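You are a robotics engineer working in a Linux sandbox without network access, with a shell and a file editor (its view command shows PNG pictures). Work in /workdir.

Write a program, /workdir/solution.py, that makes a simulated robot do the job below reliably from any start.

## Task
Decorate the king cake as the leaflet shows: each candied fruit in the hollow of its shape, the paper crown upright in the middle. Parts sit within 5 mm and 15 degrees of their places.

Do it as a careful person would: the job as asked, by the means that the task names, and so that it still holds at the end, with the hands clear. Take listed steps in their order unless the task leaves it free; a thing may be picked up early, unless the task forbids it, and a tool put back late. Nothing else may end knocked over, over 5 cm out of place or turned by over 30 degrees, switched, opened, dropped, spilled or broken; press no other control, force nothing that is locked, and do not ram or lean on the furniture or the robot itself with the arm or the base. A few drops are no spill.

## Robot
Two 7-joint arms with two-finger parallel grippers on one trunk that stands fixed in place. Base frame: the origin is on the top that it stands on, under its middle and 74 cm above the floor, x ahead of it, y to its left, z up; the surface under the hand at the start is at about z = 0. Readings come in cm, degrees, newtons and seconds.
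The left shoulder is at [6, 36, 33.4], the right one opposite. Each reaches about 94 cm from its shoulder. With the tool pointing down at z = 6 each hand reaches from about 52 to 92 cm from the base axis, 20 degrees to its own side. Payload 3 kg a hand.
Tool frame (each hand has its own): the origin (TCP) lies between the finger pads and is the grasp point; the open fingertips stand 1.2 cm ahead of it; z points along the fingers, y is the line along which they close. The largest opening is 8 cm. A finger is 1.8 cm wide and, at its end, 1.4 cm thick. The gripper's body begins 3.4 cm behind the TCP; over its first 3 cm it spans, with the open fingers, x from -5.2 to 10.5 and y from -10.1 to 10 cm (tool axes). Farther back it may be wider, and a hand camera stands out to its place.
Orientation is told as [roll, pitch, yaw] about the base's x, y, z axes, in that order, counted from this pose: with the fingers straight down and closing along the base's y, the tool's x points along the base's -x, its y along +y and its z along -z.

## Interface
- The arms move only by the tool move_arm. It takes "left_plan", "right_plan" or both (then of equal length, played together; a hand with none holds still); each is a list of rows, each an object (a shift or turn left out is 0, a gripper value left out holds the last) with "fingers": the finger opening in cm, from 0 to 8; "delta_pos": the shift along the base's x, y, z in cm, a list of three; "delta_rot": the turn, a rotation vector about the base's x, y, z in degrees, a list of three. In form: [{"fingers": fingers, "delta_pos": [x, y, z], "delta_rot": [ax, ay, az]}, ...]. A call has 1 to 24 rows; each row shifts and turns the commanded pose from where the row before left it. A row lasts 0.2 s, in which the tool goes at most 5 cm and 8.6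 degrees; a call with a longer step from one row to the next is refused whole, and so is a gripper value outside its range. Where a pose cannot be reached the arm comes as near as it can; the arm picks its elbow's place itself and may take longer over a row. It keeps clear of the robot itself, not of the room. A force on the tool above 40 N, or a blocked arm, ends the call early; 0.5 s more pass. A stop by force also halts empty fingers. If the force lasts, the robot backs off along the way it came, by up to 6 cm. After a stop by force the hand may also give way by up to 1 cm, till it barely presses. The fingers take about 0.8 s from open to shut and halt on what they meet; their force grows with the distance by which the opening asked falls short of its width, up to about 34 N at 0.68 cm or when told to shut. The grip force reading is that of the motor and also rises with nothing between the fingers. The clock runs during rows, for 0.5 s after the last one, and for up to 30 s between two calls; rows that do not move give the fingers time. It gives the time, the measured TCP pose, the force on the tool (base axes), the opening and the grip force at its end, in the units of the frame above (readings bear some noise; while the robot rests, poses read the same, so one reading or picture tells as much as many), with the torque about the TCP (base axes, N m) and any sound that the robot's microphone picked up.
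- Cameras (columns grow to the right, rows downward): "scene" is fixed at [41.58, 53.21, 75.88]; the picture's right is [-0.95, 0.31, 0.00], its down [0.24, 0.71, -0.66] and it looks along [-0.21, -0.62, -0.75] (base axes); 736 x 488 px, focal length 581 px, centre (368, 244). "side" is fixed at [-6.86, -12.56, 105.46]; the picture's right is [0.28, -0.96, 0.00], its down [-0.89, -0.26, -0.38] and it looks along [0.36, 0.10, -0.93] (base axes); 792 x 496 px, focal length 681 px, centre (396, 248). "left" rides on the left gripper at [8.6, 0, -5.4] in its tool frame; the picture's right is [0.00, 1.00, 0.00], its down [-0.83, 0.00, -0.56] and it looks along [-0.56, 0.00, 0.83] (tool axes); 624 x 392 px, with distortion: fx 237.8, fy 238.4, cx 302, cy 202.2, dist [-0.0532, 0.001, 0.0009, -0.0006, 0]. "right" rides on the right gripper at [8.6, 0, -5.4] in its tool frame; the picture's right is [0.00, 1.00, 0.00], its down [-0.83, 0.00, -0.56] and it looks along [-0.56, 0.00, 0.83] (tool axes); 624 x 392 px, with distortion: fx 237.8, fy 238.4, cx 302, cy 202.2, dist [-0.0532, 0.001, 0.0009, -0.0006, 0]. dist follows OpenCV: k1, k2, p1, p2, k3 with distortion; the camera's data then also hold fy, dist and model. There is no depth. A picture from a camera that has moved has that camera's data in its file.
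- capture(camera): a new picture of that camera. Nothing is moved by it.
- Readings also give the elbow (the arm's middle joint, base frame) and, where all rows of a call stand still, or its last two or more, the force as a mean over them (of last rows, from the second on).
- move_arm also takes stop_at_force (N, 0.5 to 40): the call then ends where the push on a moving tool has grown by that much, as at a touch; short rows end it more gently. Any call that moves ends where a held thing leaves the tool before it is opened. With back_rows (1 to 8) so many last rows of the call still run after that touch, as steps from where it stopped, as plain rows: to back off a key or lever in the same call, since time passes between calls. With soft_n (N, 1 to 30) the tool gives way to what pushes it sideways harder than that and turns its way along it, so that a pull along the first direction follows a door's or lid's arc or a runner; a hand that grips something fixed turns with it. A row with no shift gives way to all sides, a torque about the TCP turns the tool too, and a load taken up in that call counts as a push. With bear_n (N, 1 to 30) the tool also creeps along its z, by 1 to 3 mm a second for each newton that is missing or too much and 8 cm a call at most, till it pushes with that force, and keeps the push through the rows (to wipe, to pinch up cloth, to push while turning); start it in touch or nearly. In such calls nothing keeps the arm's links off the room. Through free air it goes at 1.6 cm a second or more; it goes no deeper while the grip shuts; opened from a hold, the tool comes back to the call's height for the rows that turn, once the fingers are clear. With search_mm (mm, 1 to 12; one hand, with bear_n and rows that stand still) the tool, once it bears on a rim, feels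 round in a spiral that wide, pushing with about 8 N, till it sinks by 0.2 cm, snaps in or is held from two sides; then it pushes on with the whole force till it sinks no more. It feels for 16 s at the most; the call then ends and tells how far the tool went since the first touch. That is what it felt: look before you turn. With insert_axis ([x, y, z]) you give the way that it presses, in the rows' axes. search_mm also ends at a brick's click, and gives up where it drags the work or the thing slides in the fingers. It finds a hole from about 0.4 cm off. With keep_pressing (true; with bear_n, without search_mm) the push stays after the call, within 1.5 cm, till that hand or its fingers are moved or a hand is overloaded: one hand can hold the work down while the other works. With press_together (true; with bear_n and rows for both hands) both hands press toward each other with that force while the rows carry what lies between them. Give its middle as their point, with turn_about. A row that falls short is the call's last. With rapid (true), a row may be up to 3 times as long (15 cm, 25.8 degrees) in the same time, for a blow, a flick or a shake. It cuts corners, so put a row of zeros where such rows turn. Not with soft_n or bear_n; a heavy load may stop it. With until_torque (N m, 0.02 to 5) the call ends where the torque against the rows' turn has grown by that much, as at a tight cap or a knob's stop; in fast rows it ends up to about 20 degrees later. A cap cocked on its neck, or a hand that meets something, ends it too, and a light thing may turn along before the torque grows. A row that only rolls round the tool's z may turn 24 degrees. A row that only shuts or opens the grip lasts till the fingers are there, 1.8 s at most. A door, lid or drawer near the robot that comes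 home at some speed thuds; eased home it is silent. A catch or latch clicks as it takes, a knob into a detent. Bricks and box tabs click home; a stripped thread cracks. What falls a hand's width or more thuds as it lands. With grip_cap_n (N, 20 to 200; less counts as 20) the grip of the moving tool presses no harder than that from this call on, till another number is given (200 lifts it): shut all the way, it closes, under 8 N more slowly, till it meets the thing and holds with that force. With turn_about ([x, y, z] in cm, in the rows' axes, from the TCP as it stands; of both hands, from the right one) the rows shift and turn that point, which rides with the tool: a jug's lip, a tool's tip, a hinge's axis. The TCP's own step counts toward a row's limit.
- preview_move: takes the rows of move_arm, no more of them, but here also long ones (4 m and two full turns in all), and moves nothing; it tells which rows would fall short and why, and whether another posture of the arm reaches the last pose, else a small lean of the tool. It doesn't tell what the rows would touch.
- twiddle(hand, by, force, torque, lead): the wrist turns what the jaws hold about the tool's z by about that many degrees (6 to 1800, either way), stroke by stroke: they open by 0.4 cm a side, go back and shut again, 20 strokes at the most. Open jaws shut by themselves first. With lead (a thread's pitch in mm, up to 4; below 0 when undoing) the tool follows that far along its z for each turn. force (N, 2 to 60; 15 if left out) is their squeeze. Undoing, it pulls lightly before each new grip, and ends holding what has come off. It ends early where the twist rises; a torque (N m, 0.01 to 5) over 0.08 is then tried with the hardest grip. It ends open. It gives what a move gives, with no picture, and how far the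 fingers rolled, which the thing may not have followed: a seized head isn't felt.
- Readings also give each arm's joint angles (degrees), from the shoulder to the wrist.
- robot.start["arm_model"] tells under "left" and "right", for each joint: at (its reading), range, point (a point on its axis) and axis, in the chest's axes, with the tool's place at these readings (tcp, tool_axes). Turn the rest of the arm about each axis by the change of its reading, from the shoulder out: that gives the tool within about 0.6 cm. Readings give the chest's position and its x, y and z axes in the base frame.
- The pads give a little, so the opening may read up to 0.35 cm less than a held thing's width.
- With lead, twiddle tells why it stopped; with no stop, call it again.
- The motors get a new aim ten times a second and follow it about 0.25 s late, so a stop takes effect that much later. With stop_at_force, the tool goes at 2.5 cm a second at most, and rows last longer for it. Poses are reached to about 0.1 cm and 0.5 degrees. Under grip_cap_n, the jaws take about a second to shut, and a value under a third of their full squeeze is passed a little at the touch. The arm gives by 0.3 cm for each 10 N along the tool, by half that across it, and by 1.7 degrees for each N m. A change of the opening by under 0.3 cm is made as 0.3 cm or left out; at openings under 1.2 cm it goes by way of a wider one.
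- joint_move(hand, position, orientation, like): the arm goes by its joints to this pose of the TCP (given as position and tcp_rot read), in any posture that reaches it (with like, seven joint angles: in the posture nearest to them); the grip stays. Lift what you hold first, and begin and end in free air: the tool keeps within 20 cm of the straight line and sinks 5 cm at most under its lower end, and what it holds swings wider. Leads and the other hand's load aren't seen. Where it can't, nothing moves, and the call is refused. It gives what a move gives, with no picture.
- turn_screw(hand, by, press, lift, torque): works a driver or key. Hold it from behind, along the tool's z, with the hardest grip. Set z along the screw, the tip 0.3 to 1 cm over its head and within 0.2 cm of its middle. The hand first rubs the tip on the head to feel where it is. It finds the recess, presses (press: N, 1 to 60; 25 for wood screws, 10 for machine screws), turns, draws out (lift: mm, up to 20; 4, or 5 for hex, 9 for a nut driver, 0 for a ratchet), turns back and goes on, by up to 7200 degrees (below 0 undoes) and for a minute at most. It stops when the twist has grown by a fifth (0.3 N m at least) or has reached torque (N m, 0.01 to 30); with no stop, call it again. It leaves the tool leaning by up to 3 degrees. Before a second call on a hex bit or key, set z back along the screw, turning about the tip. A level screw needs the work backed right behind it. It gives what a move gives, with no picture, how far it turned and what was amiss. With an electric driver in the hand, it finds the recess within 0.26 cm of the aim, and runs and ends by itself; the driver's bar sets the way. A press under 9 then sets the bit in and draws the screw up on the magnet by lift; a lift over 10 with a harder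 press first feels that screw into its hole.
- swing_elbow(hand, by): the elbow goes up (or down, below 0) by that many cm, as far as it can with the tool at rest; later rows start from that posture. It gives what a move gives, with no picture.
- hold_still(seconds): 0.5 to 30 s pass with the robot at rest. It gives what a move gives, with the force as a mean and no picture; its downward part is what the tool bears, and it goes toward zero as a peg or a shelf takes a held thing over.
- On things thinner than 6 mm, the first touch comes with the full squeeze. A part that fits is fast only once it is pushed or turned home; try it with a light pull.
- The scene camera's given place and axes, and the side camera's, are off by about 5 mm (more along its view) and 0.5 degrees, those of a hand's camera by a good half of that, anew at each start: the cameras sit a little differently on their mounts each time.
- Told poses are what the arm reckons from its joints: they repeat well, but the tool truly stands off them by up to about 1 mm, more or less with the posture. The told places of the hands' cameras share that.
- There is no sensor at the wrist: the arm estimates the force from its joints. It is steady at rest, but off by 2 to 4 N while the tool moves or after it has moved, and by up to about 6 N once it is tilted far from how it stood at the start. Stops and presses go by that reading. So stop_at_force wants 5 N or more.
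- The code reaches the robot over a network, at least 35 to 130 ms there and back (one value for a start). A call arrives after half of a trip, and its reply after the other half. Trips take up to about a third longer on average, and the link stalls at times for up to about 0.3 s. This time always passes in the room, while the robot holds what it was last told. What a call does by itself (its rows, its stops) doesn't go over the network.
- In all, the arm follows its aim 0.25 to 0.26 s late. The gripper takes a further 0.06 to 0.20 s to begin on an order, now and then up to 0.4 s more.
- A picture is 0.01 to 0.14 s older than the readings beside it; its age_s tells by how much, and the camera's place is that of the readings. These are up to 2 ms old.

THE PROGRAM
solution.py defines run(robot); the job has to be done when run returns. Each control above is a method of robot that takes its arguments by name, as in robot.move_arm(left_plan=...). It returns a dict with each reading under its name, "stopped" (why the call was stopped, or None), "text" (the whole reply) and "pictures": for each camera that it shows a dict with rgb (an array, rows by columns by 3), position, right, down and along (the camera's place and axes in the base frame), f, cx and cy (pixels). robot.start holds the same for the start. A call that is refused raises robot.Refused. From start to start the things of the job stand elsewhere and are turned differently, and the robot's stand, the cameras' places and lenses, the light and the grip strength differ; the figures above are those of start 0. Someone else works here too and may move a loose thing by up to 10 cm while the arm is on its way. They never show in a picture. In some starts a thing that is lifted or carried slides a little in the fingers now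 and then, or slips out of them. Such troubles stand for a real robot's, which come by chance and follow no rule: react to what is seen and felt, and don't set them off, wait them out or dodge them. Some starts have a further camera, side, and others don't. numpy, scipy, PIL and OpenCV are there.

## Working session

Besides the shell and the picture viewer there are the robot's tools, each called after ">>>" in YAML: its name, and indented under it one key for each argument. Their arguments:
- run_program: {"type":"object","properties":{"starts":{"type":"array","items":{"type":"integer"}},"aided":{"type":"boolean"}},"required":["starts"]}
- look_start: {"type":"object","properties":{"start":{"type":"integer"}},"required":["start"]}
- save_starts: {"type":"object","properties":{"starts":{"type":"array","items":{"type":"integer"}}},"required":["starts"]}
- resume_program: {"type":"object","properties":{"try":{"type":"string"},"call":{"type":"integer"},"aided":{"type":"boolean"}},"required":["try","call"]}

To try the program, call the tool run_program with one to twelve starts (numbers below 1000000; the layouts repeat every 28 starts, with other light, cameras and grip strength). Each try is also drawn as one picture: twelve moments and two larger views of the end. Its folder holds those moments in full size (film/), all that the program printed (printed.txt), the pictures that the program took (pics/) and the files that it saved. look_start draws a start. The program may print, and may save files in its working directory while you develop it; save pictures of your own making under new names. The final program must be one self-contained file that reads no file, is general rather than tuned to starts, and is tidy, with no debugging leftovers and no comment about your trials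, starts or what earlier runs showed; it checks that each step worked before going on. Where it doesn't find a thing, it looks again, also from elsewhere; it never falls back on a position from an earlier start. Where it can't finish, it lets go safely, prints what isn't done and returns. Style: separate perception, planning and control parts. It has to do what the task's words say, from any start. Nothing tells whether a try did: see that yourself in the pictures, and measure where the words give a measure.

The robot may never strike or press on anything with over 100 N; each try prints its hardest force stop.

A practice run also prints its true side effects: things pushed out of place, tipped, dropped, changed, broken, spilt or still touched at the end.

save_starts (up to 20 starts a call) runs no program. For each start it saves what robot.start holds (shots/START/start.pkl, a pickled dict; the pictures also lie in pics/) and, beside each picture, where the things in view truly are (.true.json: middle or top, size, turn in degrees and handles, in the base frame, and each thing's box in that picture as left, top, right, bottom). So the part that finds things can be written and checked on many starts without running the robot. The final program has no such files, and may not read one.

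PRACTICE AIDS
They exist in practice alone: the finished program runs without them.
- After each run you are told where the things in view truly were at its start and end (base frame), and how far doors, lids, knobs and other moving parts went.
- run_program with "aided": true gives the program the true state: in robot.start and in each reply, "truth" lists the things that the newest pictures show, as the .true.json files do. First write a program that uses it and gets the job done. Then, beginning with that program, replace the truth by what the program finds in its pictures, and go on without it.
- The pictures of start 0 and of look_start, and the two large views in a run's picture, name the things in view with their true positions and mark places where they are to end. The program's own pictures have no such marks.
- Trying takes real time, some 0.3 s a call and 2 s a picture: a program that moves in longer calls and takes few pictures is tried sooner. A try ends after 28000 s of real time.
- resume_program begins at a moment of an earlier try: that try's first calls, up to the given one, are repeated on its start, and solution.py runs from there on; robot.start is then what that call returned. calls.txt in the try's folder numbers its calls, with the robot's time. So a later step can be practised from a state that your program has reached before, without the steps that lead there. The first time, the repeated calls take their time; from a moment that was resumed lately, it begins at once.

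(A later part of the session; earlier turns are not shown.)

```bash
cd /workdir; cat src/b_perception.py
```

```text
# ======================================================================================
# Perception
# ======================================================================================

WOOD = Colour((22, 38), (0.32, 0.68), (25, 300))
WHITE = Colour((-200, 200), (-1, 0.28), (70, 300))
CRUMB = Colour((31, 58), (0.28, 0.8))
CRUST = Colour((6, 32), (0.56, 2))
COLOURS_ON_CAKE = {ORANGE: Colour((11, 34), (0.76, 2)),     # to tell it from the crumb
                   CROWN: Colour((28, 52), (0.36, 2))}      # its thin wall, from above against the plate
WOOD_TINT = np.array([0.26, 0.0, -0.43])    # logarithms of red, green and blue over green, under white light
DARK_LEVEL = 12.0       # added to pixel values so that their logarithms stay calm in the dark
MOUNT_SPREAD = np.array([0.3, 0.3, 0.4, 0.006, 0.006, 0.006])
TABLE_SPAN = ((-10, 90), (-130, 100))
LEVEL_WAYS = np.eye(3)[:2]
COARSE_BLUR, FINE_BLUR = 1.6, 0.8
CLEAR_OUTLINE, FAINT_OUTLINE = 0.33, 0.24


class View:
    """A picture with its camera's pose and lens. The correction of the pose is shared and may change."""

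    def __init__(self, picture, camera, correction, gains):
        self.camera, self.correction = camera, correction
        self.told_position = np.array(picture["position"], float)
        self.told_axes = np.column_stack([picture["right"], picture["down"], picture["along"]])
        self.focal = np.array([picture["f"], picture.get("fy", picture["f"])])
        self.centre = np.array([picture["cx"], picture["cy"]]) - 0.5    # counted from the first pixel's middle
        self.distortion = np.array(picture.get("dist", np.zeros(5)), float)
        self.logs = {0: np.log(np.float32(picture["rgb"] * gains) + DARK_LEVEL)}
        self.clear = np.pad(np.ones(np.array(picture["rgb"].shape[:2]) - 6, np.uint8), 3)

    @property
    def position(self):
        return self.told_position + self.told_axes @ self.correction[:3]

    @property
    def axes(self):
        return self.told_axes @ Rotation.from_rotvec(self.correction[3:]).as_matrix()

    def project(self, points):
        local = (points - self.position) @ self.axes
        flat = local[..., :2] / np.maximum(local[..., 2:], 0.4 * np.linalg.norm(local, axis=-1, keepdims=True))
        k1, k2, p1, p2, k3 = self.distortion
        square = np.sum(flat ** 2, -1, keepdims=True).clip(None, 4)
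        bent = flat * (1 + square * (k1 + square * (k2 + square * k3)) + 2 * flat @ [[p2], [p1]]) + square * [p2, p1]
        return np.where(local[..., 2:] > 0, self.centre + self.focal * bent, -1e3)

    def point_at(self, pixel, level):
        """Where the pixel's ray meets a height."""
        flat = cv2.undistortPoints(((pixel - self.centre) / self.focal).reshape(1, 1, 2), np.eye(3), self.distortion)
        ray = self.axes @ np.append(flat, 1)
        return self.position + ray * (level - self.position[2]) / min(ray[2], -1e-3)

    def scale_at(self, point):
        """Pixels to the cm."""
        return self.focal[0] / max((point - self.position) @ self.axes[:, 2], 1.0)

    def slant_at(self, point):
        ray = self.position - point
        return np.arccos(ray[2] / np.linalg.norm(ray))

    def blurred(self, blur):
        if blur not in self.logs:
            self.logs[blur] = cv2.GaussianBlur(self.logs[0], (0, 0), blur)
        return self.logs[blur]

    def sample(self, pixels, blur=0.8):
        """Logarithms of the colours at a table of pixels."""
        return cv2.remap(self.blurred(blur), np.float32(pixels), None, cv2.INTER_LINEAR)

    def shows(self, pixels):
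        return mask_at(self.clear, pixels)

    def mask_of(self, bodies, margin=0):
        """The pixels that convex bodies cover, each given by points."""
        mask = np.zeros_like(self.clear)
        for body in bodies:
            pixels = self.project(body)
            pixels = pixels[pixels[:, 0] != -1e3]
            if len(pixels):
                cv2.fillConvexPoly(mask, cv2.convexHull(np.int32(np.round(pixels * 16))), 1, shift=4)
        return cv2.dilate(mask, np.ones((2 * margin + 1,) * 2, np.uint8))


def colours(logs):
    return np.exp(logs) - np.float32(DARK_LEVEL)


def mask_at(mask, pixels):
    column, row = np.moveaxis(np.clip(np.round(pixels), 0, np.array(mask.shape[::-1]) - 1).astype(int), -1, 0)
    return mask[row, column] > 0


def finger_bodies(opening):
    """The pad and the shank of each finger, in the tool frame."""
    def section(z, inner, outer, half_width):
        return [(x, opening / 2 + y, z) for x in (-half_width, half_width) for y in (inner, outer)]
    pad = section(FINGERTIP, 0, 1.4, FINGER_HALF_WIDTH) + section(-0.7, 0, 1.5, FINGER_HALF_WIDTH)
    shank = section(-0.4, 0.7, 1.6, FINGER_HALF_WIDTH) + section(-3.4, 1.3, 3.4, 1.2)
    return [np.array(body) * [1, side, 1] for body in (pad, shank) for side in (-1, 1)]


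# ---- patterns of colour, seen from above -------------------------------------------------

def grid(xs, ys, level=0.0):
    return np.stack(np.meshgrid(xs, ys, [level], indexing="ij"), -1)[:, :, 0]


def from_above(views, points, colour):
    """How well each point of a grid has the colour, as a mean over the views that show it."""
    total, count = 0.0, 0
    for view in views:
        pixels = view.project(points)
        shown = view.shows(pixels)
        total, count = total + shown * colour.match(colours(view.sample(pixels))), count + shown
    return np.float32(total / np.maximum(count, 1))


@dataclass(frozen=True)
class Pattern:
    """How a flat thing looks: regions(points in its frame) gives each colour's share of the points."""
    regions: callable
    level: float
    radius: float

    def scores(self, views, xs, ys, yaws):
        """How well it fits at each yaw and place, from -1 to 1."""
        step = xs[1] - xs[0]
        pad = int(self.radius / step) + 1
        around = grid(*[np.arange(-pad, pad + 1) * step] * 2)
        points = grid(*[axis[0] + np.arange(-pad, len(axis) + pad) * step for axis in (xs, ys)], self.level)
        evidence, scores = {}, np.zeros((len(yaws), len(xs), len(ys)))
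        for score, yaw in zip(scores, yaws):
            regions = {colour: share / share.sum() for colour, share in self.regions(around @ turn_z(yaw)).items()}
            for colour, share in regions.items():
                if colour not in evidence:
                    evidence[colour] = from_above(views, points, colour)
                kernel = share - (sum(regions.values()) - share) / (len(regions) - 1)
                score += cv2.filter2D(evidence[colour], -1, kernel)[pad:-pad, pad:-pad] / len(regions)
        return scores

    def find(self, views, span, yaws, step, apart_from=()):
        """Its best pose within a span of x and y, not on the given flats, and the score there."""
        for _ in range(2):
            xs, ys = (np.arange(low, high + step, step) for low, high in span)
            scores = self.scores(views, xs, ys, yaws)
            for flat in apart_from:
                scores[:, np.linalg.norm(grid(xs, ys)[..., :2] - flat.xy, axis=2) < self.radius] = -1
            turn, row, column = np.unravel_index(scores.argmax(), scores.shape)
            best = Flat(np.array([xs[row], ys[column]]), yaws[turn])
            span, step = best.xy[:, None] + [-1.5 * step, 1.5 * step], step / 3
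            yaws = best.yaw + np.linspace(-0.75, 0.75, 7) * (yaws[1] - yaws[0])
        return best, scores.max()


def ramp(depth):
    """The share of a grid's cell that lies within an edge, at that depth from it."""
    return np.clip(depth / 0.4 + 0.5, 0, 1)


def dish_regions(points):
    over = np.abs(points[..., :2]) - np.array(DISH_SIZE) / 2 + 2
    outside = np.linalg.norm(np.maximum(over, 0), axis=-1) + np.minimum(over.max(-1), 0) - 2
    return {WHITE: ramp(-outside) * ramp(outside + 2.5), WOOD: ramp(outside) * ramp(2 - outside)}


def leaflet_regions(points):
    behind, within = points[..., 0], LEAFLET_WIDTH / 2 - np.abs(points[..., 1])
    sheet = ramp(behind) * ramp(within)
    near = ramp(behind + 2) * ramp(1.5 - behind) * ramp(within + 4)
    return {WHITE: sheet * near, WOOD: (1 - sheet) * near}


def cake_regions(points):
    hollows = 0
    for seat in cake_seats(Flat(np.zeros(2), 0.0))[:-1]:
        length, width, squareness = seat.kind.hollow
        local = ((points - seat.foot) @ seat.rot)[..., :2] / [length / 2, width / 2]
        hollows = hollows + ramp((1 - np.linalg.norm(local, squareness, axis=-1)) * width / 2)
    ring = ramp(CAKE_HALF_WIDTH - 0.8 - np.abs(np.linalg.norm(points, axis=-1) - HOLLOW_RING))
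    return {CRUMB: hollows, CRUST: ring * (1 - hollows)}


DISH_PATTERN = Pattern(dish_regions, DISH_RIM - 0.2, 15.5)
LEAFLET_PATTERN = Pattern(leaflet_regions, 0.0, LEAFLET_WIDTH / 2 + 5)
CAKE_PATTERN = Pattern(cake_regions, HOLLOW_RIM, HOLLOW_RING + CAKE_HALF_WIDTH)


# ---- outlines ----------------------------------------------------------------------------

@dataclass
class Outline:
    """Points of a thing that lie on its outline in a view, with the outward normals in the picture."""
    view: View
    colour: Colour
    points: np.ndarray
    normals: np.ndarray
    share: float            # how much of the whole outline they stand for
    decoy: Colour = None    # edges against this colour may belong to something else

    @classmethod
    def of(cls, view, pieces, colour, count=48):
        """The outline of a body of convex pieces, as far as the picture shows it."""
        points, normals = [], []
        for piece in pieces:
            pixels = view.project(piece)
            loop = cv2.convexHull(np.float32(pixels), returnPoints=False)[:, 0]
            loop = np.append(loop, loop[0])
            sides = np.diff(pixels[loop], axis=0)
            run = np.append(0, np.cumsum(np.linalg.norm(sides, axis=1) + 1e-6))
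            stations = np.linspace(0, run[-1], 2 * max(count // len(pieces), 10) + 1)[1::2]
            points.append(np.column_stack([np.interp(stations, run, axis) for axis in piece[loop].T]))
            normals.append((sides[:, ::-1] * [1, -1] / np.diff(run)[:, None])[np.searchsorted(run, stations) - 1])
        points, normals = np.vstack(points), np.vstack(normals)
        whole = cls(view, colour, points, normals, 1.0)
        if len(pieces) > 1:
            whole = replace(whole.only(~mask_at(view.mask_of(pieces), view.project(points) + 2 * normals)), share=1.0)
        return whole.only(view.shows(view.project(whole.points) + whole.normals))

    def only(self, keep):
        return replace(self, points=self.points[keep], normals=self.normals[keep],
                       share=self.share * keep.sum() / max(len(keep), 1))

    def scores(self, shifts, blur):
        """For each shift, how clearly an edge with the thing's colour on its inner side runs along it."""
        if len(self.points) < 4:
            return np.zeros(len(shifts))
        pixels, step = self.view.project(self.points + shifts[:, None]), 1.3 * blur * self.normals
        deep, inner, outer, far = (self.view.sample(pixels + times * step, blur) for times in (-2, -1, 1, 2))
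        jump = inner - outer
        contrast = np.linalg.norm(jump - 0.5 * jump.mean(-1, keepdims=True), axis=-1)
        belongs = self.colour.may_match(colours(deep))
        if self.decoy:
            belongs = belongs * (1 - self.decoy.match(colours(far)))
        return np.mean(belongs * contrast / (contrast + 0.25), axis=1)

    def best_shift(self, directions, reach, blur, stiffness=0.0):
        """The shift within reach along the directions that fits best, and its score."""
        steps = np.linspace(-reach, reach, 2 * int(reach * self.view.scale_at(self.points.mean(0)) / blur + 1.5) + 1)
        shifts = np.stack(np.meshgrid(*[steps] * len(directions)), -1).reshape(-1, len(directions)) @ directions
        scores = self.scores(shifts, blur)
        best = np.argmax(scores - stiffness * np.sum(shifts ** 2, 1))
        return shifts[best], scores[best]


def hollow_rim(seat):
    rim = oval(*seat.kind.hollow)
    return seat.foot + (rim + (HOLLOW_RIM - HOLLOW_FLOOR - 0.04 * rim[:, :1] ** 2) * UP) @ seat.rot.T


def cake_hull(cake):
    outer = 2 * (HOLLOW_RING + CAKE_HALF_WIDTH)
    return cake.to_base(layered(outer, outer, [(0, 1), (3.5, 1), (5, 0.9), (CAKE_TOP, 0.75)]))


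def leaflet_hull(leaflet):
    top = LEAFLET_HEIGHT * np.array([np.tan(LEAFLET_LEAN), 0, 1])
    return leaflet.to_base([share * top + [0, y, 0] for share in np.linspace(0, 1, 6)
                            for y in np.linspace(-0.52, 0.52, 9) * LEAFLET_WIDTH])


# ---- the scene ---------------------------------------------------------------------------

class Perception:
    """Keeps the scene up to date from pictures."""

    def __init__(self, scene, start):
        self.scene = scene
        self.corrections = {camera: np.zeros(6) for camera in start["pictures"]}
        self.casts = {camera: [] for camera in start["pictures"]}
        self.sightings = []     # view, point in the cake's frame and pixel, for the hand cameras' calibration

    def view(self, picture, camera, reply):
        view = View(picture, camera, self.corrections[camera], self.white_balance(picture["rgb"], camera))
        if camera in HANDS:
            position, rot = tool_pose(reply, camera)
            fingers = [position + body @ rot.T for body in finger_bodies(reply[f"{camera}_opening"])]
            view.clear[view.mask_of(fingers) > 0] = 0
            view.clear[int(0.945 * len(view.clear)):] = 0
        return view

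    def white_balance(self, rgb, camera):
        """Gains that undo the camera's colour cast, judged by the wood in its pictures so far."""
        rgb = cv2.resize(np.float32(rgb), None, fx=0.125, fy=0.125, interpolation=cv2.INTER_AREA)
        wood = rgb[(WOOD.match(rgb) > 0.3) & (rgb.max(-1) < 245) & (rgb.min(-1) > 20)]
        if len(wood) > 0.15 * rgb[..., 0].size:
            self.casts[camera].append(np.median(np.log(wood / wood[:, 1:2]), 0) - WOOD_TINT)
        return np.exp(-np.median(self.casts[camera] or [np.zeros(3)], 0))

    # ---- the table ----

    def map_table(self, views):
        """Finds the leaflet, the dishes and the table's edges in the hands' views."""
        views = [view for view in views if view.camera in HANDS]
        if self.scene.cake:
            self.find_leaflet(views)
            self.find_dishes(views)
        self.find_edges(views)

    def find_edges(self, views):
        """The table reaches as far as its top has been seen."""
        xs, ys = (np.arange(low, high, 1.0) for low, high in TABLE_SPAN)
        wood = from_above(views, grid(xs, ys), WOOD) > 0.7
        labels, count = ndimage.label(ndimage.binary_opening(wood, np.ones((4, 4))))
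        rows, columns = np.nonzero((labels > 0) & (np.bincount(labels.ravel())[labels] > 150))
        if not count or not len(rows):
            return
        self.scene.far_edge, self.scene.right_edge = xs[rows.max()], ys[columns.min()]
        if self.scene.dishes:
            beside = max(dish.to_base(oval(*DISH_SIZE, 8))[:, 1].max() for dish in self.scene.dishes)
            lane = (xs > CLUTTER_FRONT + 2) & (xs < self.scene.cake.xy[0] + PLATE_RADIUS - 2)
            taken = ndimage.binary_opening(~wood[lane] & (ys > beside + 1), np.ones((4, 4))).any(0)
            self.scene.left_edge = ys[taken].min(initial=ys[-1]) - 1

    def find_leaflet(self, views):
        x, y = self.scene.cake.xy
        leaflet, score = LEAFLET_PATTERN.find(views, ((x + 5, x + 35), (y - 25, y + 25)),
                                              np.radians(np.arange(-30, 31, 3)), 0.6)
        if score > 0.35:
            self.scene.leaflets = [leaflet]

    def find_dishes(self, views):
        x, y = self.scene.cake.xy
        self.scene.dishes = []
        while len(self.scene.dishes) < 2:
            dish, score = DISH_PATTERN.find(views, ((x - 22, x + 22), (y - 50, y + 50)),
                                            np.radians(np.arange(0, 180, 6)), 0.6, self.scene.dishes)
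            if score < 0.5:
                break
            self.scene.dishes.append(dish)

    def follow_dishes(self, view):
        """Finds those dishes anew that the view shows."""
        for dish in self.scene.dishes:
            if view.slant_at(np.append(dish.xy, 0)) < np.radians(35):
                others = [other for other in self.scene.dishes if other is not dish]
                seen, score = DISH_PATTERN.find([view], dish.xy[:, None] + [-12, 12],
                                                np.radians(np.arange(0, 180, 6)), 0.6, others)
                if score > 0.5 and np.abs(seen.to_base(oval(*DISH_SIZE)) - dish.to_base(oval(*DISH_SIZE))).max() > 1:
                    dish.xy, dish.yaw = seen.xy, seen.yaw

    # ---- the cake ----

    def find_cake(self, views, near=None):
        """Looks for the ring of hollows, all over the table or near a place."""
        span, yaws = TABLE_SPAN, np.radians(np.arange(-60, 60, 4))
        if near:
            span, yaws = near.xy[:, None] + [-13, 13], near.yaw + yaws / (2 if self.landmark_parts() else 1)
        cake, score = CAKE_PATTERN.find(views, span, yaws, 0.4 if near else 0.6)
        if score > 0.2:
            self.scene.put_cake(cake)
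        return score > 0.2

    def landmark_parts(self):
        return [part for part in self.scene.parts if self.scene.is_on_cake(part.foot)]

    def sight_cake(self, view, reach):
        """The empty hollows and the fruits that are in plain view: where each is expected, its shift, its score."""
        fruits = [part for part in self.landmark_parts() if part.kind is not CROWN]
        marks = [(part.middle, self.outline_of(view, part)) for part in fruits]
        marks += [(hollow_rim(seat).mean(0), Outline.of(view, [hollow_rim(seat)], CRUMB))
                  for seat in self.scene.seats[:-1] if all(part.misfit(seat)[0] > 2.5 for part in fruits)]
        found = []
        for point, outline in marks:
            if outline.share > 0.7 and view.slant_at(point) < np.radians(55):
                shift, _ = outline.best_shift(LEVEL_WAYS, reach, COARSE_BLUR)
                more, score = replace(outline, points=outline.points + shift).best_shift(LEVEL_WAYS, 0.2, FINE_BLUR)
                found.append((point, shift + more, score))
        return found

    def fit_cake(self, view, calibrate):
        """Refines the cake's pose. To calibrate, it fits the hand cameras' mounts too, to all such views."""
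        cake = self.scene.cake
        fresh = [(view, cake.to_local(point), view.project(point + shift))
                 for point, shift, score in self.sight_cake(view, 1.0) if score > FAINT_OUTLINE]
        if len(fresh) < 6:
            return False
        self.sightings = self.sightings + [fresh] if calibrate else []
        groups = [(group[0][0], np.array([s[1] for s in group]), np.array([s[2] for s in group]))
                  for group in self.sightings or [fresh]]
        mounts = [self.corrections[hand] for hand in HANDS if calibrate]

        def misses(values):
            for mount, correction in zip(mounts, values[3:].reshape(-1, 6)):
                mount[:] = correction * MOUNT_SPREAD
            pose = Flat(values[:2], values[2])
            return np.concatenate([(seen.project(pose.to_base(points)) - pixels).ravel()
                                   for seen, points, pixels in groups] + [values[3:]])

        first = np.concatenate([cake.xy, [cake.yaw], *(mount / MOUNT_SPREAD for mount in mounts)])
        best = least_squares(misses, first, loss="soft_l1").x
        self.scene.put_cake(Flat(best[:2], best[2]))
        return np.median(np.abs(misses(best))) < 1.5

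    def cake_has_moved(self, view):
        marks = self.sight_cake(view, 0.6)
        steady = [score > FAINT_OUTLINE and np.linalg.norm(shift) < 0.35 for _, shift, score in marks]
        return len(marks) >= 3 and np.mean(steady) < 0.3

    # ---- the parts ----

    def colour_of(self, part):
        return COLOURS_ON_CAKE.get(part.kind, part.kind.colour) if self.scene.rests_on_cake(part) else part.kind.colour

    def outline_of(self, view, part):
        """The part's outline without what the cake hides of it."""
        outline = Outline.of(view, part.pieces(), self.colour_of(part), 96 if part.kind is CROWN else 48)
        rays, hidden = view.position - outline.points, np.zeros(len(outline.points), bool)
        for level, half_width in ((HOLLOW_RIM, CAKE_HALF_WIDTH - 1.2), (3.2, CAKE_HALF_WIDTH)):
            way = rays * np.maximum(level - outline.points[:, 2:], 0) / rays[:, 2:]
            from_middle = np.linalg.norm((outline.points + way)[:, :2] - self.scene.cake.xy, axis=1)
            hidden |= (np.linalg.norm(way[:, :2], axis=1) > 0.4) & (np.abs(from_middle - HOLLOW_RING) < half_width)
        by_sugar = part.kind is ORANGE and self.scene.rests_on_cake(part)
        return replace(outline.only(~hidden), decoy=WHITE if by_sugar else None)

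    def fit_part(self, view, part, reach, turn, ways=LEVEL_WAYS, stiffness=0.0):
        """The part, shifted and turned to where its outline fits best, and the score there."""
        coarse_turns = np.linspace(-1, 1, 2 * int(turn / 0.2 + 0.5) + 1) * min(turn, part.kind.period / 2)
        stages = ((reach, COARSE_BLUR, coarse_turns, stiffness),
                  (0.2, FINE_BLUR, np.linspace(-0.12, 0.12, 7), stiffness))
        for reach, blur, turns, stiffness in stages:
            tries = []
            for angle in turns if part.kind.period and len(turns) > 1 else [0.0]:
                turned = replace(part, rot=part.rot @ turn_z(angle))
                outline = self.outline_of(view, turned)
                if outline.share > 0.25:
                    shift, score = outline.best_shift(ways, reach, blur, stiffness)
                    tries.append((replace(turned, foot=turned.foot + shift), score))
            if not tries:
                return part, 0.0
            part, score = max(tries, key=lambda fit: fit[1])
        return part, score

    @staticmethod
    def doubt(view, part):
        return 0.03 + 0.004 * np.linalg.norm(view.position - part.middle) / np.cos(view.slant_at(part.middle)) ** 2

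    def measure(self, view, part, reach=0.8, turn=0.4):
        """Fits the part near where it is known to be and blends the result in. False if it is not there."""
        seen, score = self.fit_part(view, part, reach, turn)
        if score < FAINT_OUTLINE or not self.is_there(view, seen):
            return False
        old, new = min(part.doubt, 10) + 0.05, self.doubt(view, seen)
        weight = 1.0 if seen.misfit(part)[0] > 2 * (old + new) else old ** 2 / (old ** 2 + new ** 2)
        part.foot = part.foot + weight * (seen.foot - part.foot)
        part.rot = Rotation.from_rotvec(weight * turns_between(part.rot, seen.rot)).as_matrix() @ part.rot
        part.doubt = new * np.sqrt(weight)
        return True

    def colour_share(self, view, part):
        """How much of the part's place in the picture has its colour or is too dark to tell."""
        rgb = colours(view.blurred(FINE_BLUR)[view.mask_of(part.pieces()) & view.clear > 0])[None]
        if not rgb.size:
            return 1.0
        return self.colour_of(part).may_match(rgb).mean()

    def is_there(self, view, part):
        return self.colour_share(view, part) > 0.3

    def is_in_sight(self, view, part):
        return (np.linalg.norm(view.position - part.middle) < 50 and view.slant_at(part.middle) < np.radians(58)
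                and self.outline_of(view, part).share > 0.65)

    def spot_parts(self, view, but=None):
        """Measures the loose parts in sight anew, forgets those that are gone and adds new ones."""
        parts = self.scene.parts
        missed = [part for part in parts if part is not but and not self.scene.is_on_cake(part.foot)
                  and self.is_in_sight(view, part) and not self.measure(view, part, 0.6, 0.2)]
        covered = [cake_hull(self.scene.cake), *map(leaflet_hull, self.scene.leaflets)]
        free = view.clear & ~view.mask_of(covered + [part.points() for part in parts if part not in missed], 3)
        fresh = [part for kind in LEAFLET_STEPS for part in self.new_parts(view, kind, free)]
        for part in missed:
            if self.colour_share(view, part) < 0.2 or any(
                    other.kind is part.kind and other.misfit(part)[0] < part.kind.length for other in fresh):
                parts.remove(part)
        parts += fresh

    def new_parts(self, view, kind, free):
        """Parts of the kind among the blobs of its colour in the free pixels."""
        mask = np.uint8(kind.colour.match(colours(view.blurred(FINE_BLUR))) > 0.5) & free
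        mask = cv2.morphologyEx(mask, cv2.MORPH_CLOSE, np.ones((5, 5) if kind is CROWN else (3, 3), np.uint8))
        found = []
        for blob in cv2.findContours(mask, cv2.RETR_EXTERNAL, cv2.CHAIN_APPROX_SIMPLE)[0]:
            moments = cv2.moments(cv2.convexHull(blob))
            if moments["m00"] < 25:
                continue
            guess = self.part_at(view, kind, np.array([moments["m10"], moments["m01"]]) / moments["m00"])
            size = cv2.contourArea(cv2.convexHull(np.float32(view.project(guess.points()))))
            if not (0.3 < moments["m00"] / size < 2.5 and self.scene.is_on_table(guess.foot)
                    and self.is_in_sight(view, guess)):
                continue
            part, score = self.fit_part(view, guess, 0.3 * kind.length, np.pi / 2)
            rivals = [other for other in self.scene.parts + found if other.kind is not kind]
            if (score > CLEAR_OUTLINE and self.colour_share(view, part) > 0.45 and not self.scene.is_on_cake(part.foot)
                    and all(other.misfit(part)[0] > 1.2 for other in rivals + found)):
                found.append(replace(part, doubt=self.doubt(view, part)))
        return found

    def part_at(self, view, kind, pixel):
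        level = 0.0
        for _ in range(2):
            middle = view.point_at(pixel, level + kind.height / 2)
            level = self.scene.level_under(middle)
        return Part(kind, middle - kind.height / 2 * UP, np.eye(3))

    def measure_held(self, view, pose, load):
        """The held part's pose in the tool frame, or None if it is not between the fingers."""
        position, rot = pose
        expected = Part(load.kind, position + rot @ load.foot, rot @ load.rot)
        across = np.cross(rot[:, 1], expected.middle - view.position)
        part, score = self.fit_part(view, expected, 1.0, 0.0, [across / np.linalg.norm(across)], stiffness=0.1)
        if score < FAINT_OUTLINE or not self.is_there(view, part):
            return None
        if part.misfit(expected)[0] < 0.15:
            return load
        return Part(load.kind, rot.T @ (part.foot - position), rot.T @ part.rot)
```

```bash
cd /workdir; sed -n 1,360p src/c_planning.py
```

```text
# ======================================================================================
# Planning
# ======================================================================================

HOVER = 10.6            # TCP height from which things are approached and at which they are carried
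LEAN_DEGREES = (0, 10, -10, 20, -20, 30, -30, 42, -42)
HIGH_LEVEL = 36.0       # TCP height that clears everything on the table
CLUTTER_HEIGHT = 12.0
WIDE = 500.0
JOINT_WEIGHTS = np.array([1.5, 1.5, 1.2, 1.0, 0.6, 0.6, 0.4])
JOINT_MARGIN = np.radians(2.5)
ROUTE_GAPS = (0.7, 0.3)     # in ample gaps: what a route should keep, and what it must
AWKWARD = 19.0          # a transfer that costs more is a last resort
TURN_LEVER = 20.0       # cm of shift that weigh as much as one radian of turn


class Arm:
    """Kinematics and bulk of one arm. All methods take many postures at once."""

    def __init__(self, start, hand):
        model = start["arm_model"][hand]
        axes, origin = np.array(start["chest axes"]).T, np.array(start["chest position"])
        self.zero = np.radians(model["at"])
        self.low, self.high = np.radians(model["range"]).T
        self.points = np.array(model["point"]) @ axes.T + origin
        self.axes = np.array(model["axis"]) @ axes.T
        self.axes /= np.linalg.norm(self.axes, axis=1, keepdims=True)
        self.tcp = axes @ np.array(model["tcp"]) + origin
        self.tool = axes @ np.array(model["tool_axes"]).T
        self.cross = np.array([np.cross(np.eye(3), axis) for axis in self.axes])
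        self.shoulder = self.points[1]
        self.sense = np.sign(self.axes[0, 2])

    def frames(self, q):
        """Joint points, joint axes, TCP and tool orientation."""
        change = (np.atleast_2d(q) - self.zero)[:, :, None, None]
        turns = np.eye(3) + np.sin(change) * self.cross + (1 - np.cos(change)) * (self.cross @ self.cross)
        rot, shift = np.tile(np.eye(3), (len(change), 1, 1)), 0.0
        points, axes = [], []
        for joint, point in enumerate(self.points):
            points.append(rot @ point + shift)
            axes.append(rot @ self.axes[joint])
            rot = rot @ turns[:, joint]
            shift = points[-1] - rot @ point
        return np.stack(points, 1), np.stack(axes, 1), rot @ self.tcp + shift, rot @ self.tool

    def solve(self, q, position, rot, rounds=25):
        """Postures near q that reach the poses by the least joint motion, and which of them do."""
        q = np.atleast_2d(q).copy()
        position = np.broadcast_to(position, (len(q), 3))
        rot = np.broadcast_to(rot, (len(q), 3, 3))
        low, high = self.low + JOINT_MARGIN, self.high - JOINT_MARGIN
        busy = np.arange(len(q))
        for _ in range(rounds):
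            points, axes, tcp, tool = self.frames(q[busy])
            error = np.hstack([position[busy] - tcp, TURN_LEVER * turns_between(tool, rot[busy])])
            off = np.linalg.norm(error, axis=1) > 0.03
            busy, points, axes, tcp, error = busy[off], points[off], axes[off], tcp[off], error[off]
            if not len(busy):
                break
            effect = np.concatenate([np.cross(axes, tcp[:, None] - points), TURN_LEVER * axes], 2)
            step = self._least_step(effect, error)
            stuck = ((q[busy] <= low) & (step < 0)) | ((q[busy] >= high) & (step > 0))
            step = self._least_step(effect * ~stuck[:, :, None], error)
            step *= np.minimum(1, 0.5 / np.abs(step).max(1, keepdims=True).clip(1e-9))
            q[busy] = np.clip(q[busy] + step, low, high)
        reached = np.ones(len(q), bool)
        reached[busy] = False
        return q, reached

    @staticmethod
    def _least_step(effect, error):
        normal = effect.transpose(0, 2, 1) @ effect + 0.5 * np.eye(6)
        return (effect @ np.linalg.solve(normal, error[:, :, None]))[:, :, 0]

    def seeds(self, position, rot):
        """Rough elbow-up postures for each pose, with the elbow swung by different amounts."""
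        offset = position - 15 * rot[:, :, 2] - self.shoulder
        bearing = np.arctan2(offset[:, 1], offset[:, 0])
        stretch = np.hypot(offset[:, 0], offset[:, 1])
        seeds = []
        for swing in np.radians([0, 35, -35, 75, -75]):
            q = np.zeros((len(position), 7))
            q[:, 0], q[:, 2] = self.sense * bearing - swing, swing
            q[:, 1] = np.radians(np.interp(stretch, [25, 45, 80], [-35, -5, 60]))
            q[:, 3] = np.radians(np.interp(stretch, [25, 55, 80], [165, 130, 50]))
            q[:, 5] = np.pi - q[:, 1] - q[:, 3]
            _, axes, _, tool = self.frames(q)
            roll = np.arctan2(np.sum(np.cross(tool[:, :, 1], rot[:, :, 1]) * axes[:, 6], 1),
                              np.sum(tool[:, :, 1] * rot[:, :, 1], 1))
            middle = (self.low[6] + self.high[6]) / 2
            q[:, 6] = middle + wrap(roll - middle)
            seeds.append(np.clip(q, self.low + JOINT_MARGIN, self.high - JOINT_MARGIN))
        return np.stack(seeds, 1)

    def strain(self, q):
        """A cost that grows near the joints' ends and with a twisted upper arm or forearm."""
        room = np.degrees(np.minimum(q - self.low, self.high - q))
        twist = q[:, [2, 4]] ** 2
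        return (np.clip(1 - room / 14, 0, None) ** 2).sum(1) * 3 + (0.45 * twist + 0.35 * twist ** 2).sum(1)

    def balls(self, q):
        """Centres and radii of balls that cover the moving links, and the tool's pose."""
        points, axes, tcp, tool = self.frames(q)
        shoulder, upper, elbow, wrist = points[:, 1], points[:, 2], points[:, 3], points[:, 5]
        along = axes[:, 4] * np.sign(np.sum(axes[:, 4] * (wrist - elbow), 1, keepdims=True))
        fore, side, back = wrist - 38.4 * along, axes[:, 5], -tool[:, :, 2]
        balls = [(shoulder + 7 * axes[:, 1], 6.2), (shoulder - 7 * axes[:, 1], 6.2),
                 (0.55 * shoulder + 0.45 * upper, 6.5), (0.25 * shoulder + 0.75 * upper, 6.5),
                 (elbow + 5.5 * axes[:, 3], 6.2), (elbow - 5.5 * axes[:, 3], 6.2), (elbow, 6.5),
                 (fore + 7 * along, 6.5), (fore + 14 * along, 6.2), (fore + 20 * along + 3 * side, 5.5),
                 (fore + 26 * along + 8 * side, 4.0), (fore + 32 * along + 8.5 * side, 4.5),
                 (wrist + 7.5 * side, 5.6), (wrist, 5.4),
                 (tcp + 25 * back, 5.0), (tcp + 19.5 * back, 5.0), (tcp + 14 * back, 4.7),
                 (tcp + 13 * back - 6 * tool[:, :, 0], 2.8)]
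        return np.stack([b[0] for b in balls], 1), np.array([b[1] for b in balls]), tcp, tool


SHOULDER_BALLS = 4    # the first balls of an arm: shoulder and upper arm
UPPER_BALLS = 7       # those and the elbow
WRIST_BALLS = 7       # the last balls
HAND_CORNERS = np.array([(0, -10.1, -3.4), (0, 10.1, -3.4), (0, -10.1, -9.5), (0, 10.1, -9.5), (12, 0, -5.8)])


def hand_points(opening, load=None):
    """Points on the fingers, the gripper's body, its camera and its load, in the tool frame."""
    inner = opening / 2
    fingers = [(x, sign * (inner + y), z)
               for z, thick in ((FINGERTIP, 1.4), (0.0, 1.7), (-1.6, 2.1))
               for y in (0, thick) for x in (-FINGER_HALF_WIDTH, 0, FINGER_HALF_WIDTH) for sign in (-1, 1)]
    underside = [(x, y, -3.4) for x in (-3.1, -1.5, 0, 1.9) for y in np.linspace(-10.1, 10.1, 13)]
    flanks = [(x, y, z) for x, z in ((-3.2, -5.5), (3.0, -5.5), (-3.4, -9.5), (3.2, -9.5))
              for y in np.linspace(-10.1, 10.1, 5)]
    camera = [(x, y, z) for x, z in ((6.8, -6.2), (8.6, -4.8), (10.5, -3.6), (12.0, -5.8), (8.5, -8.5))
              for y in (-2.3, 0, 2.3)]
    clamp = [(x, y, z) for x, z in ((-4.2, -4.9), (-5.2, -6.4)) for y in (-3.5, -1.75, 0, 1.75, 3.5)]
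    return np.array(fingers + underside + flanks + camera + clamp + (list(load.points()[::4]) if load else []))


@dataclass
class Solid:
    """A box with rounded edges; with ring > 0, that box swept round its z axis."""
    centre: np.ndarray
    half: np.ndarray
    rounding: float = 0.0
    rot: np.ndarray = field(default_factory=lambda: np.eye(3))
    ring: float = 0.0
    roomy: float = 1.0      # a gap this wide counts as ample

    def distance(self, points):
        local = (points - self.centre) @ self.rot
        if self.ring:
            local[..., 0] = np.hypot(local[..., 0], local[..., 1]) - self.ring
            local[..., 1] = 0
        over = np.abs(local) - self.half
        outside = np.maximum(over, 0)
        deepest = np.maximum(np.maximum(over[..., 0], over[..., 1]), over[..., 2])
        return np.sqrt(np.einsum("...i,...i", outside, outside)) + np.minimum(deepest, 0) - self.rounding


def gaps(solids, points, radii=0.0):
    """For each set of balls, its least gap to the solids, in units of an ample gap (3 at most)."""
    middle = points.mean(1)
    spread = (np.linalg.norm(points - middle[:, None], axis=2) + radii).max(1)
    least = np.full(len(points), 3.0)
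    for solid in solids:
        near = solid.distance(middle) - spread < 3 * solid.roomy
        if near.any():
            gap = (solid.distance(points[near]) - radii).min(1) / solid.roomy
            least[near] = np.minimum(least[near], gap)
    return least


def post(start, end, radius, roomy):
    start, end = np.array(start, float), np.array(end, float)
    rot = Rotation.align_vectors([end - start], [UP])[0].as_matrix()
    return Solid((start + end) / 2, UP * np.linalg.norm(end - start) / 2, radius, rot, roomy=roomy)


def block(flat, centre, half, rounding, roomy):
    return Solid(flat.to_base(centre), np.array(half, float), rounding, turn_z(flat.yaw), roomy=roomy)


def part_solid(part):
    kind = part.kind
    if kind.is_round:
        return Solid(part.middle, np.array([kind.width / 4, 0, kind.height / 2]) - [0.4, 0, 0.4], 0.55,
                     part.rot, ring=kind.width / 4, roomy=0.6)
    half = np.array([kind.length, kind.width, kind.height]) / 2
    return Solid(part.middle, half - 0.3, 0.45, part.rot, roomy=0.6)


def corner(x, y, top):
    """All that lies ahead of x and to the left of y, up to a height."""
    return Solid(np.array([x + WIDE, y + WIDE, 0]), np.array([WIDE, WIDE, top]), roomy=2)


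def room_solids(scene):
    """The walls, the leaflet, the robot's middle post and where other things may stand, each with a safety gap."""
    solids = [Solid(np.array([-28 - WIDE, 0, 0]), np.full(3, WIDE), roomy=3),
              Solid(np.array([0, 0, 10.5]), np.array([8.0, 2.7, 2.7]), 0.8, roomy=2),
              Solid(np.array([0, 0, 4.0]), np.array([2.5, 0, 4.0]), 0.8, ring=2.5, roomy=2),
              post((0, 0, 12), (-22, 0, 90), 4.0, 2)]
    if np.isfinite(scene.far_edge):
        solids.append(Solid(np.array([scene.far_edge + WIDE, 0, 0]), np.full(3, WIDE), 1.0, roomy=3))
        solids.append(Solid(np.array([0, scene.right_edge - WIDE, 0]), np.full(3, WIDE), 1.0, roomy=3))
    if np.isfinite(scene.left_edge):
        solids.append(corner(CLUTTER_FRONT, scene.left_edge, CLUTTER_HEIGHT))
    is_mapped = scene.leaflets and np.isfinite(scene.left_edge)
    solids.append(corner(scene.cake.xy[0] + PLATE_RADIUS if scene.cake else CLUTTER_FRONT,
                         scene.left_edge if is_mapped else -WIDE, LEAFLET_HEIGHT + 1))
    slope, lean = LEAFLET_HEIGHT / np.cos(LEAFLET_LEAN), turn_y(LEAFLET_LEAN)
    for leaflet in scene.leaflets:
        solids.append(Solid(leaflet.to_base(lean @ [1.5, 0, slope / 2]),
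                            np.array([1.5, LEAFLET_WIDTH / 2, slope / 2]), 1.2, turn_z(leaflet.yaw) @ lean, roomy=2))
        solids.append(block(leaflet, (LEAFLET_DEPTH - 5, 0, 9), (5, LEAFLET_WIDTH / 2, 9), 1.2, 2))
    return solids


def floor_solids(scene):
    """The table, the dishes' floors and the plate."""
    solids = [Solid(-WIDE * UP, np.full(3, WIDE), 0.1, roomy=0.15)]
    solids += [block(dish, (0, 0, 0), (DISH_SIZE[0] / 2, DISH_SIZE[1] / 2, DISH_FLOOR), 0.1, 0.15)
               for dish in scene.dishes]
    if scene.cake:
        solids.append(Solid(np.append(scene.cake.xy, 0), np.array([PLATE_RADIUS / 2, 0, PLATE_TOP]), 0.1,
                            ring=PLATE_RADIUS / 2, roomy=0.15))
    return solids


def rim_solids(scene):
    """The dishes' rims and the cake."""
    solids, long, short = [], DISH_SIZE[0] / 2, DISH_SIZE[1] / 2
    for dish, side in itertools.product(scene.dishes, (-1, 1)):
        solids.append(block(dish, (side * (long - 0.5), 0, 0), (0.4, short, DISH_RIM - 0.1), 0.25, 0.4))
        solids.append(block(dish, (0, side * (short - 0.5), 0), (long, 0.4, DISH_RIM - 0.1), 0.25, 0.4))
    if scene.cake:
        section = np.array([CAKE_HALF_WIDTH + 0.05 - CAKE_ROUNDING, 0, CAKE_TOP + 0.1 - CAKE_ROUNDING])
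        solids.append(Solid(np.append(scene.cake.xy, 0), section, CAKE_ROUNDING, ring=HOLLOW_RING, roomy=0.3))
    return solids


def base_solids(arm):
    x, y, top = arm.shoulder
    return [post((x, y, 0), (x, y, 7), 8.6, 1.5), post((x, y, 10), (x, y, top), 7.0, 1.5),
            Solid(np.array([x - 7, y, 3]), np.array([8.5, 9.0, 4.0]), 1.0, roomy=1.5)]


@dataclass(frozen=True)
class Hold:
    """How a hand holds a part: across it or by its ends, the tool leaning about the closing line."""
    hand: str
    lean_degrees: float
    by_ends: bool = False

    def span(self, kind):
        return kind.length - 0.1 if self.by_ends else kind.width

    def cost(self):
        return (abs(self.lean_degrees) / 14) ** 1.5 + 5.0 * self.by_ends

    def tool_in_part(self, kind, dodge):
        """The TCP and the tool's orientation in the part's frame."""
        lean, bank, skew = np.radians([self.lean_degrees, dodge.bank_degrees, dodge.skew_degrees])
        rot = turn_y(lean) @ TOOL_DOWN
        pad = rot @ [-1.1 * np.sin(lean), 0, FINGERTIP]
        low_corner = rot @ [-FINGER_HALF_WIDTH * np.sign(lean), 0, FINGERTIP]
        level = kind.grip_level - 0.25 * abs(np.sin(lean)) + 1.3 * abs(np.sin(bank))
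        about = turn_z(np.pi / 2 * self.by_ends + skew)
        tcp = turn_x(bank) @ [-pad[0], 0, -low_corner[2]] + level * UP
        return about @ tcp, about @ turn_x(bank) @ rot

    def load(self, part, pose):
        """The part in the tool frame once the fingers have centred it and squared it up."""
        position, rot = pose
        upright = rot.T @ part.rot if part.kind is CROWN else self.tool_in_part(part.kind, Dodge())[1].T
        middle = rot.T @ (part.middle - position) * [1, 0, 1]
        return Part(part.kind, middle - upright[:, 2] * part.kind.height / 2, upright)


@dataclass(frozen=True)
class Dodge:
    """A small departure from the plain way to take a part, for where room is short."""
    cost: float = 0.0
    slack: float = 1.3      # how much wider than the part the fingers come down
    bank_degrees: float = 0.0
    skew_degrees: float = 0.0


PLAIN = (Dodge(),)
DODGES = (Dodge(1.5, 0.7), Dodge(2.0, 1.3, 7), Dodge(2.0, 1.3, -7),
          Dodge(2.5, 1.4, 0, 18), Dodge(2.5, 1.4, 0, -18),
          *(Dodge(4.5, 1.4, bank, skew) for bank in (7, -7) for skew in (18, -18)))


@dataclass
class Reach:
    """A pose of the tool in the frame of a part or a seat, and the posture that hovers over it."""
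    hold: Hold
    tcp: np.ndarray
    tool: np.ndarray
    opening: float
    posture: np.ndarray
    cost: float

    def pose(self, target):
        return target.foot + target.rot @ self.tcp, target.rot @ self.tool

    def release_pose(self, load, seat):
        """The pose that puts a held part over the seat's middle, and no deeper than the seat."""
        position, rot = self.pose(seat)
        miss = seat.middle - (position + rot @ load.middle)
        return position + [miss[0], miss[1], max(miss[2], 0)], rot


@dataclass
class Transfer:
    part: Part
    seat: Part
    pick: Reach
    place: Reach
    onward: float = 0.0     # the cost of the transfer that this one prepares

    @property
    def cost(self):
        return self.pick.hold.cost() + self.pick.cost + self.place.cost

    @property
    def hardest(self):
        return max(self.cost, self.onward)


def hover_over(position, kind):
    """The point over the given TCP position from which it is approached."""
    level = HOVER + (2.2 if kind is CROWN else 0.0)
    return position + np.maximum(level - position[..., 2:], 3.5) * UP


def release_opening(kind, span):
    return span + (0.3 if kind is CROWN else 0.6)


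def gap_cost(gap):
    return np.where(gap > 0, 3 * np.clip(1 - gap / 1.5, 0, None) ** 2, np.inf)


class Planner:
    """Finds holds, postures and routes that keep clear of everything in the scene."""

    def __init__(self, start, scene):
        self.scene = scene
        self.arms = {hand: Arm(start, hand) for hand in HANDS}
        self.mounts = {hand: camera_mount(start, hand) for hand in HANDS}
        self.rest = {}
        self.working_hands = list(HANDS)
        self.shunned = {hand: np.zeros((0, 7)) for hand in HANDS}

    # ---- clearance -------------------------------------------------------------------
```

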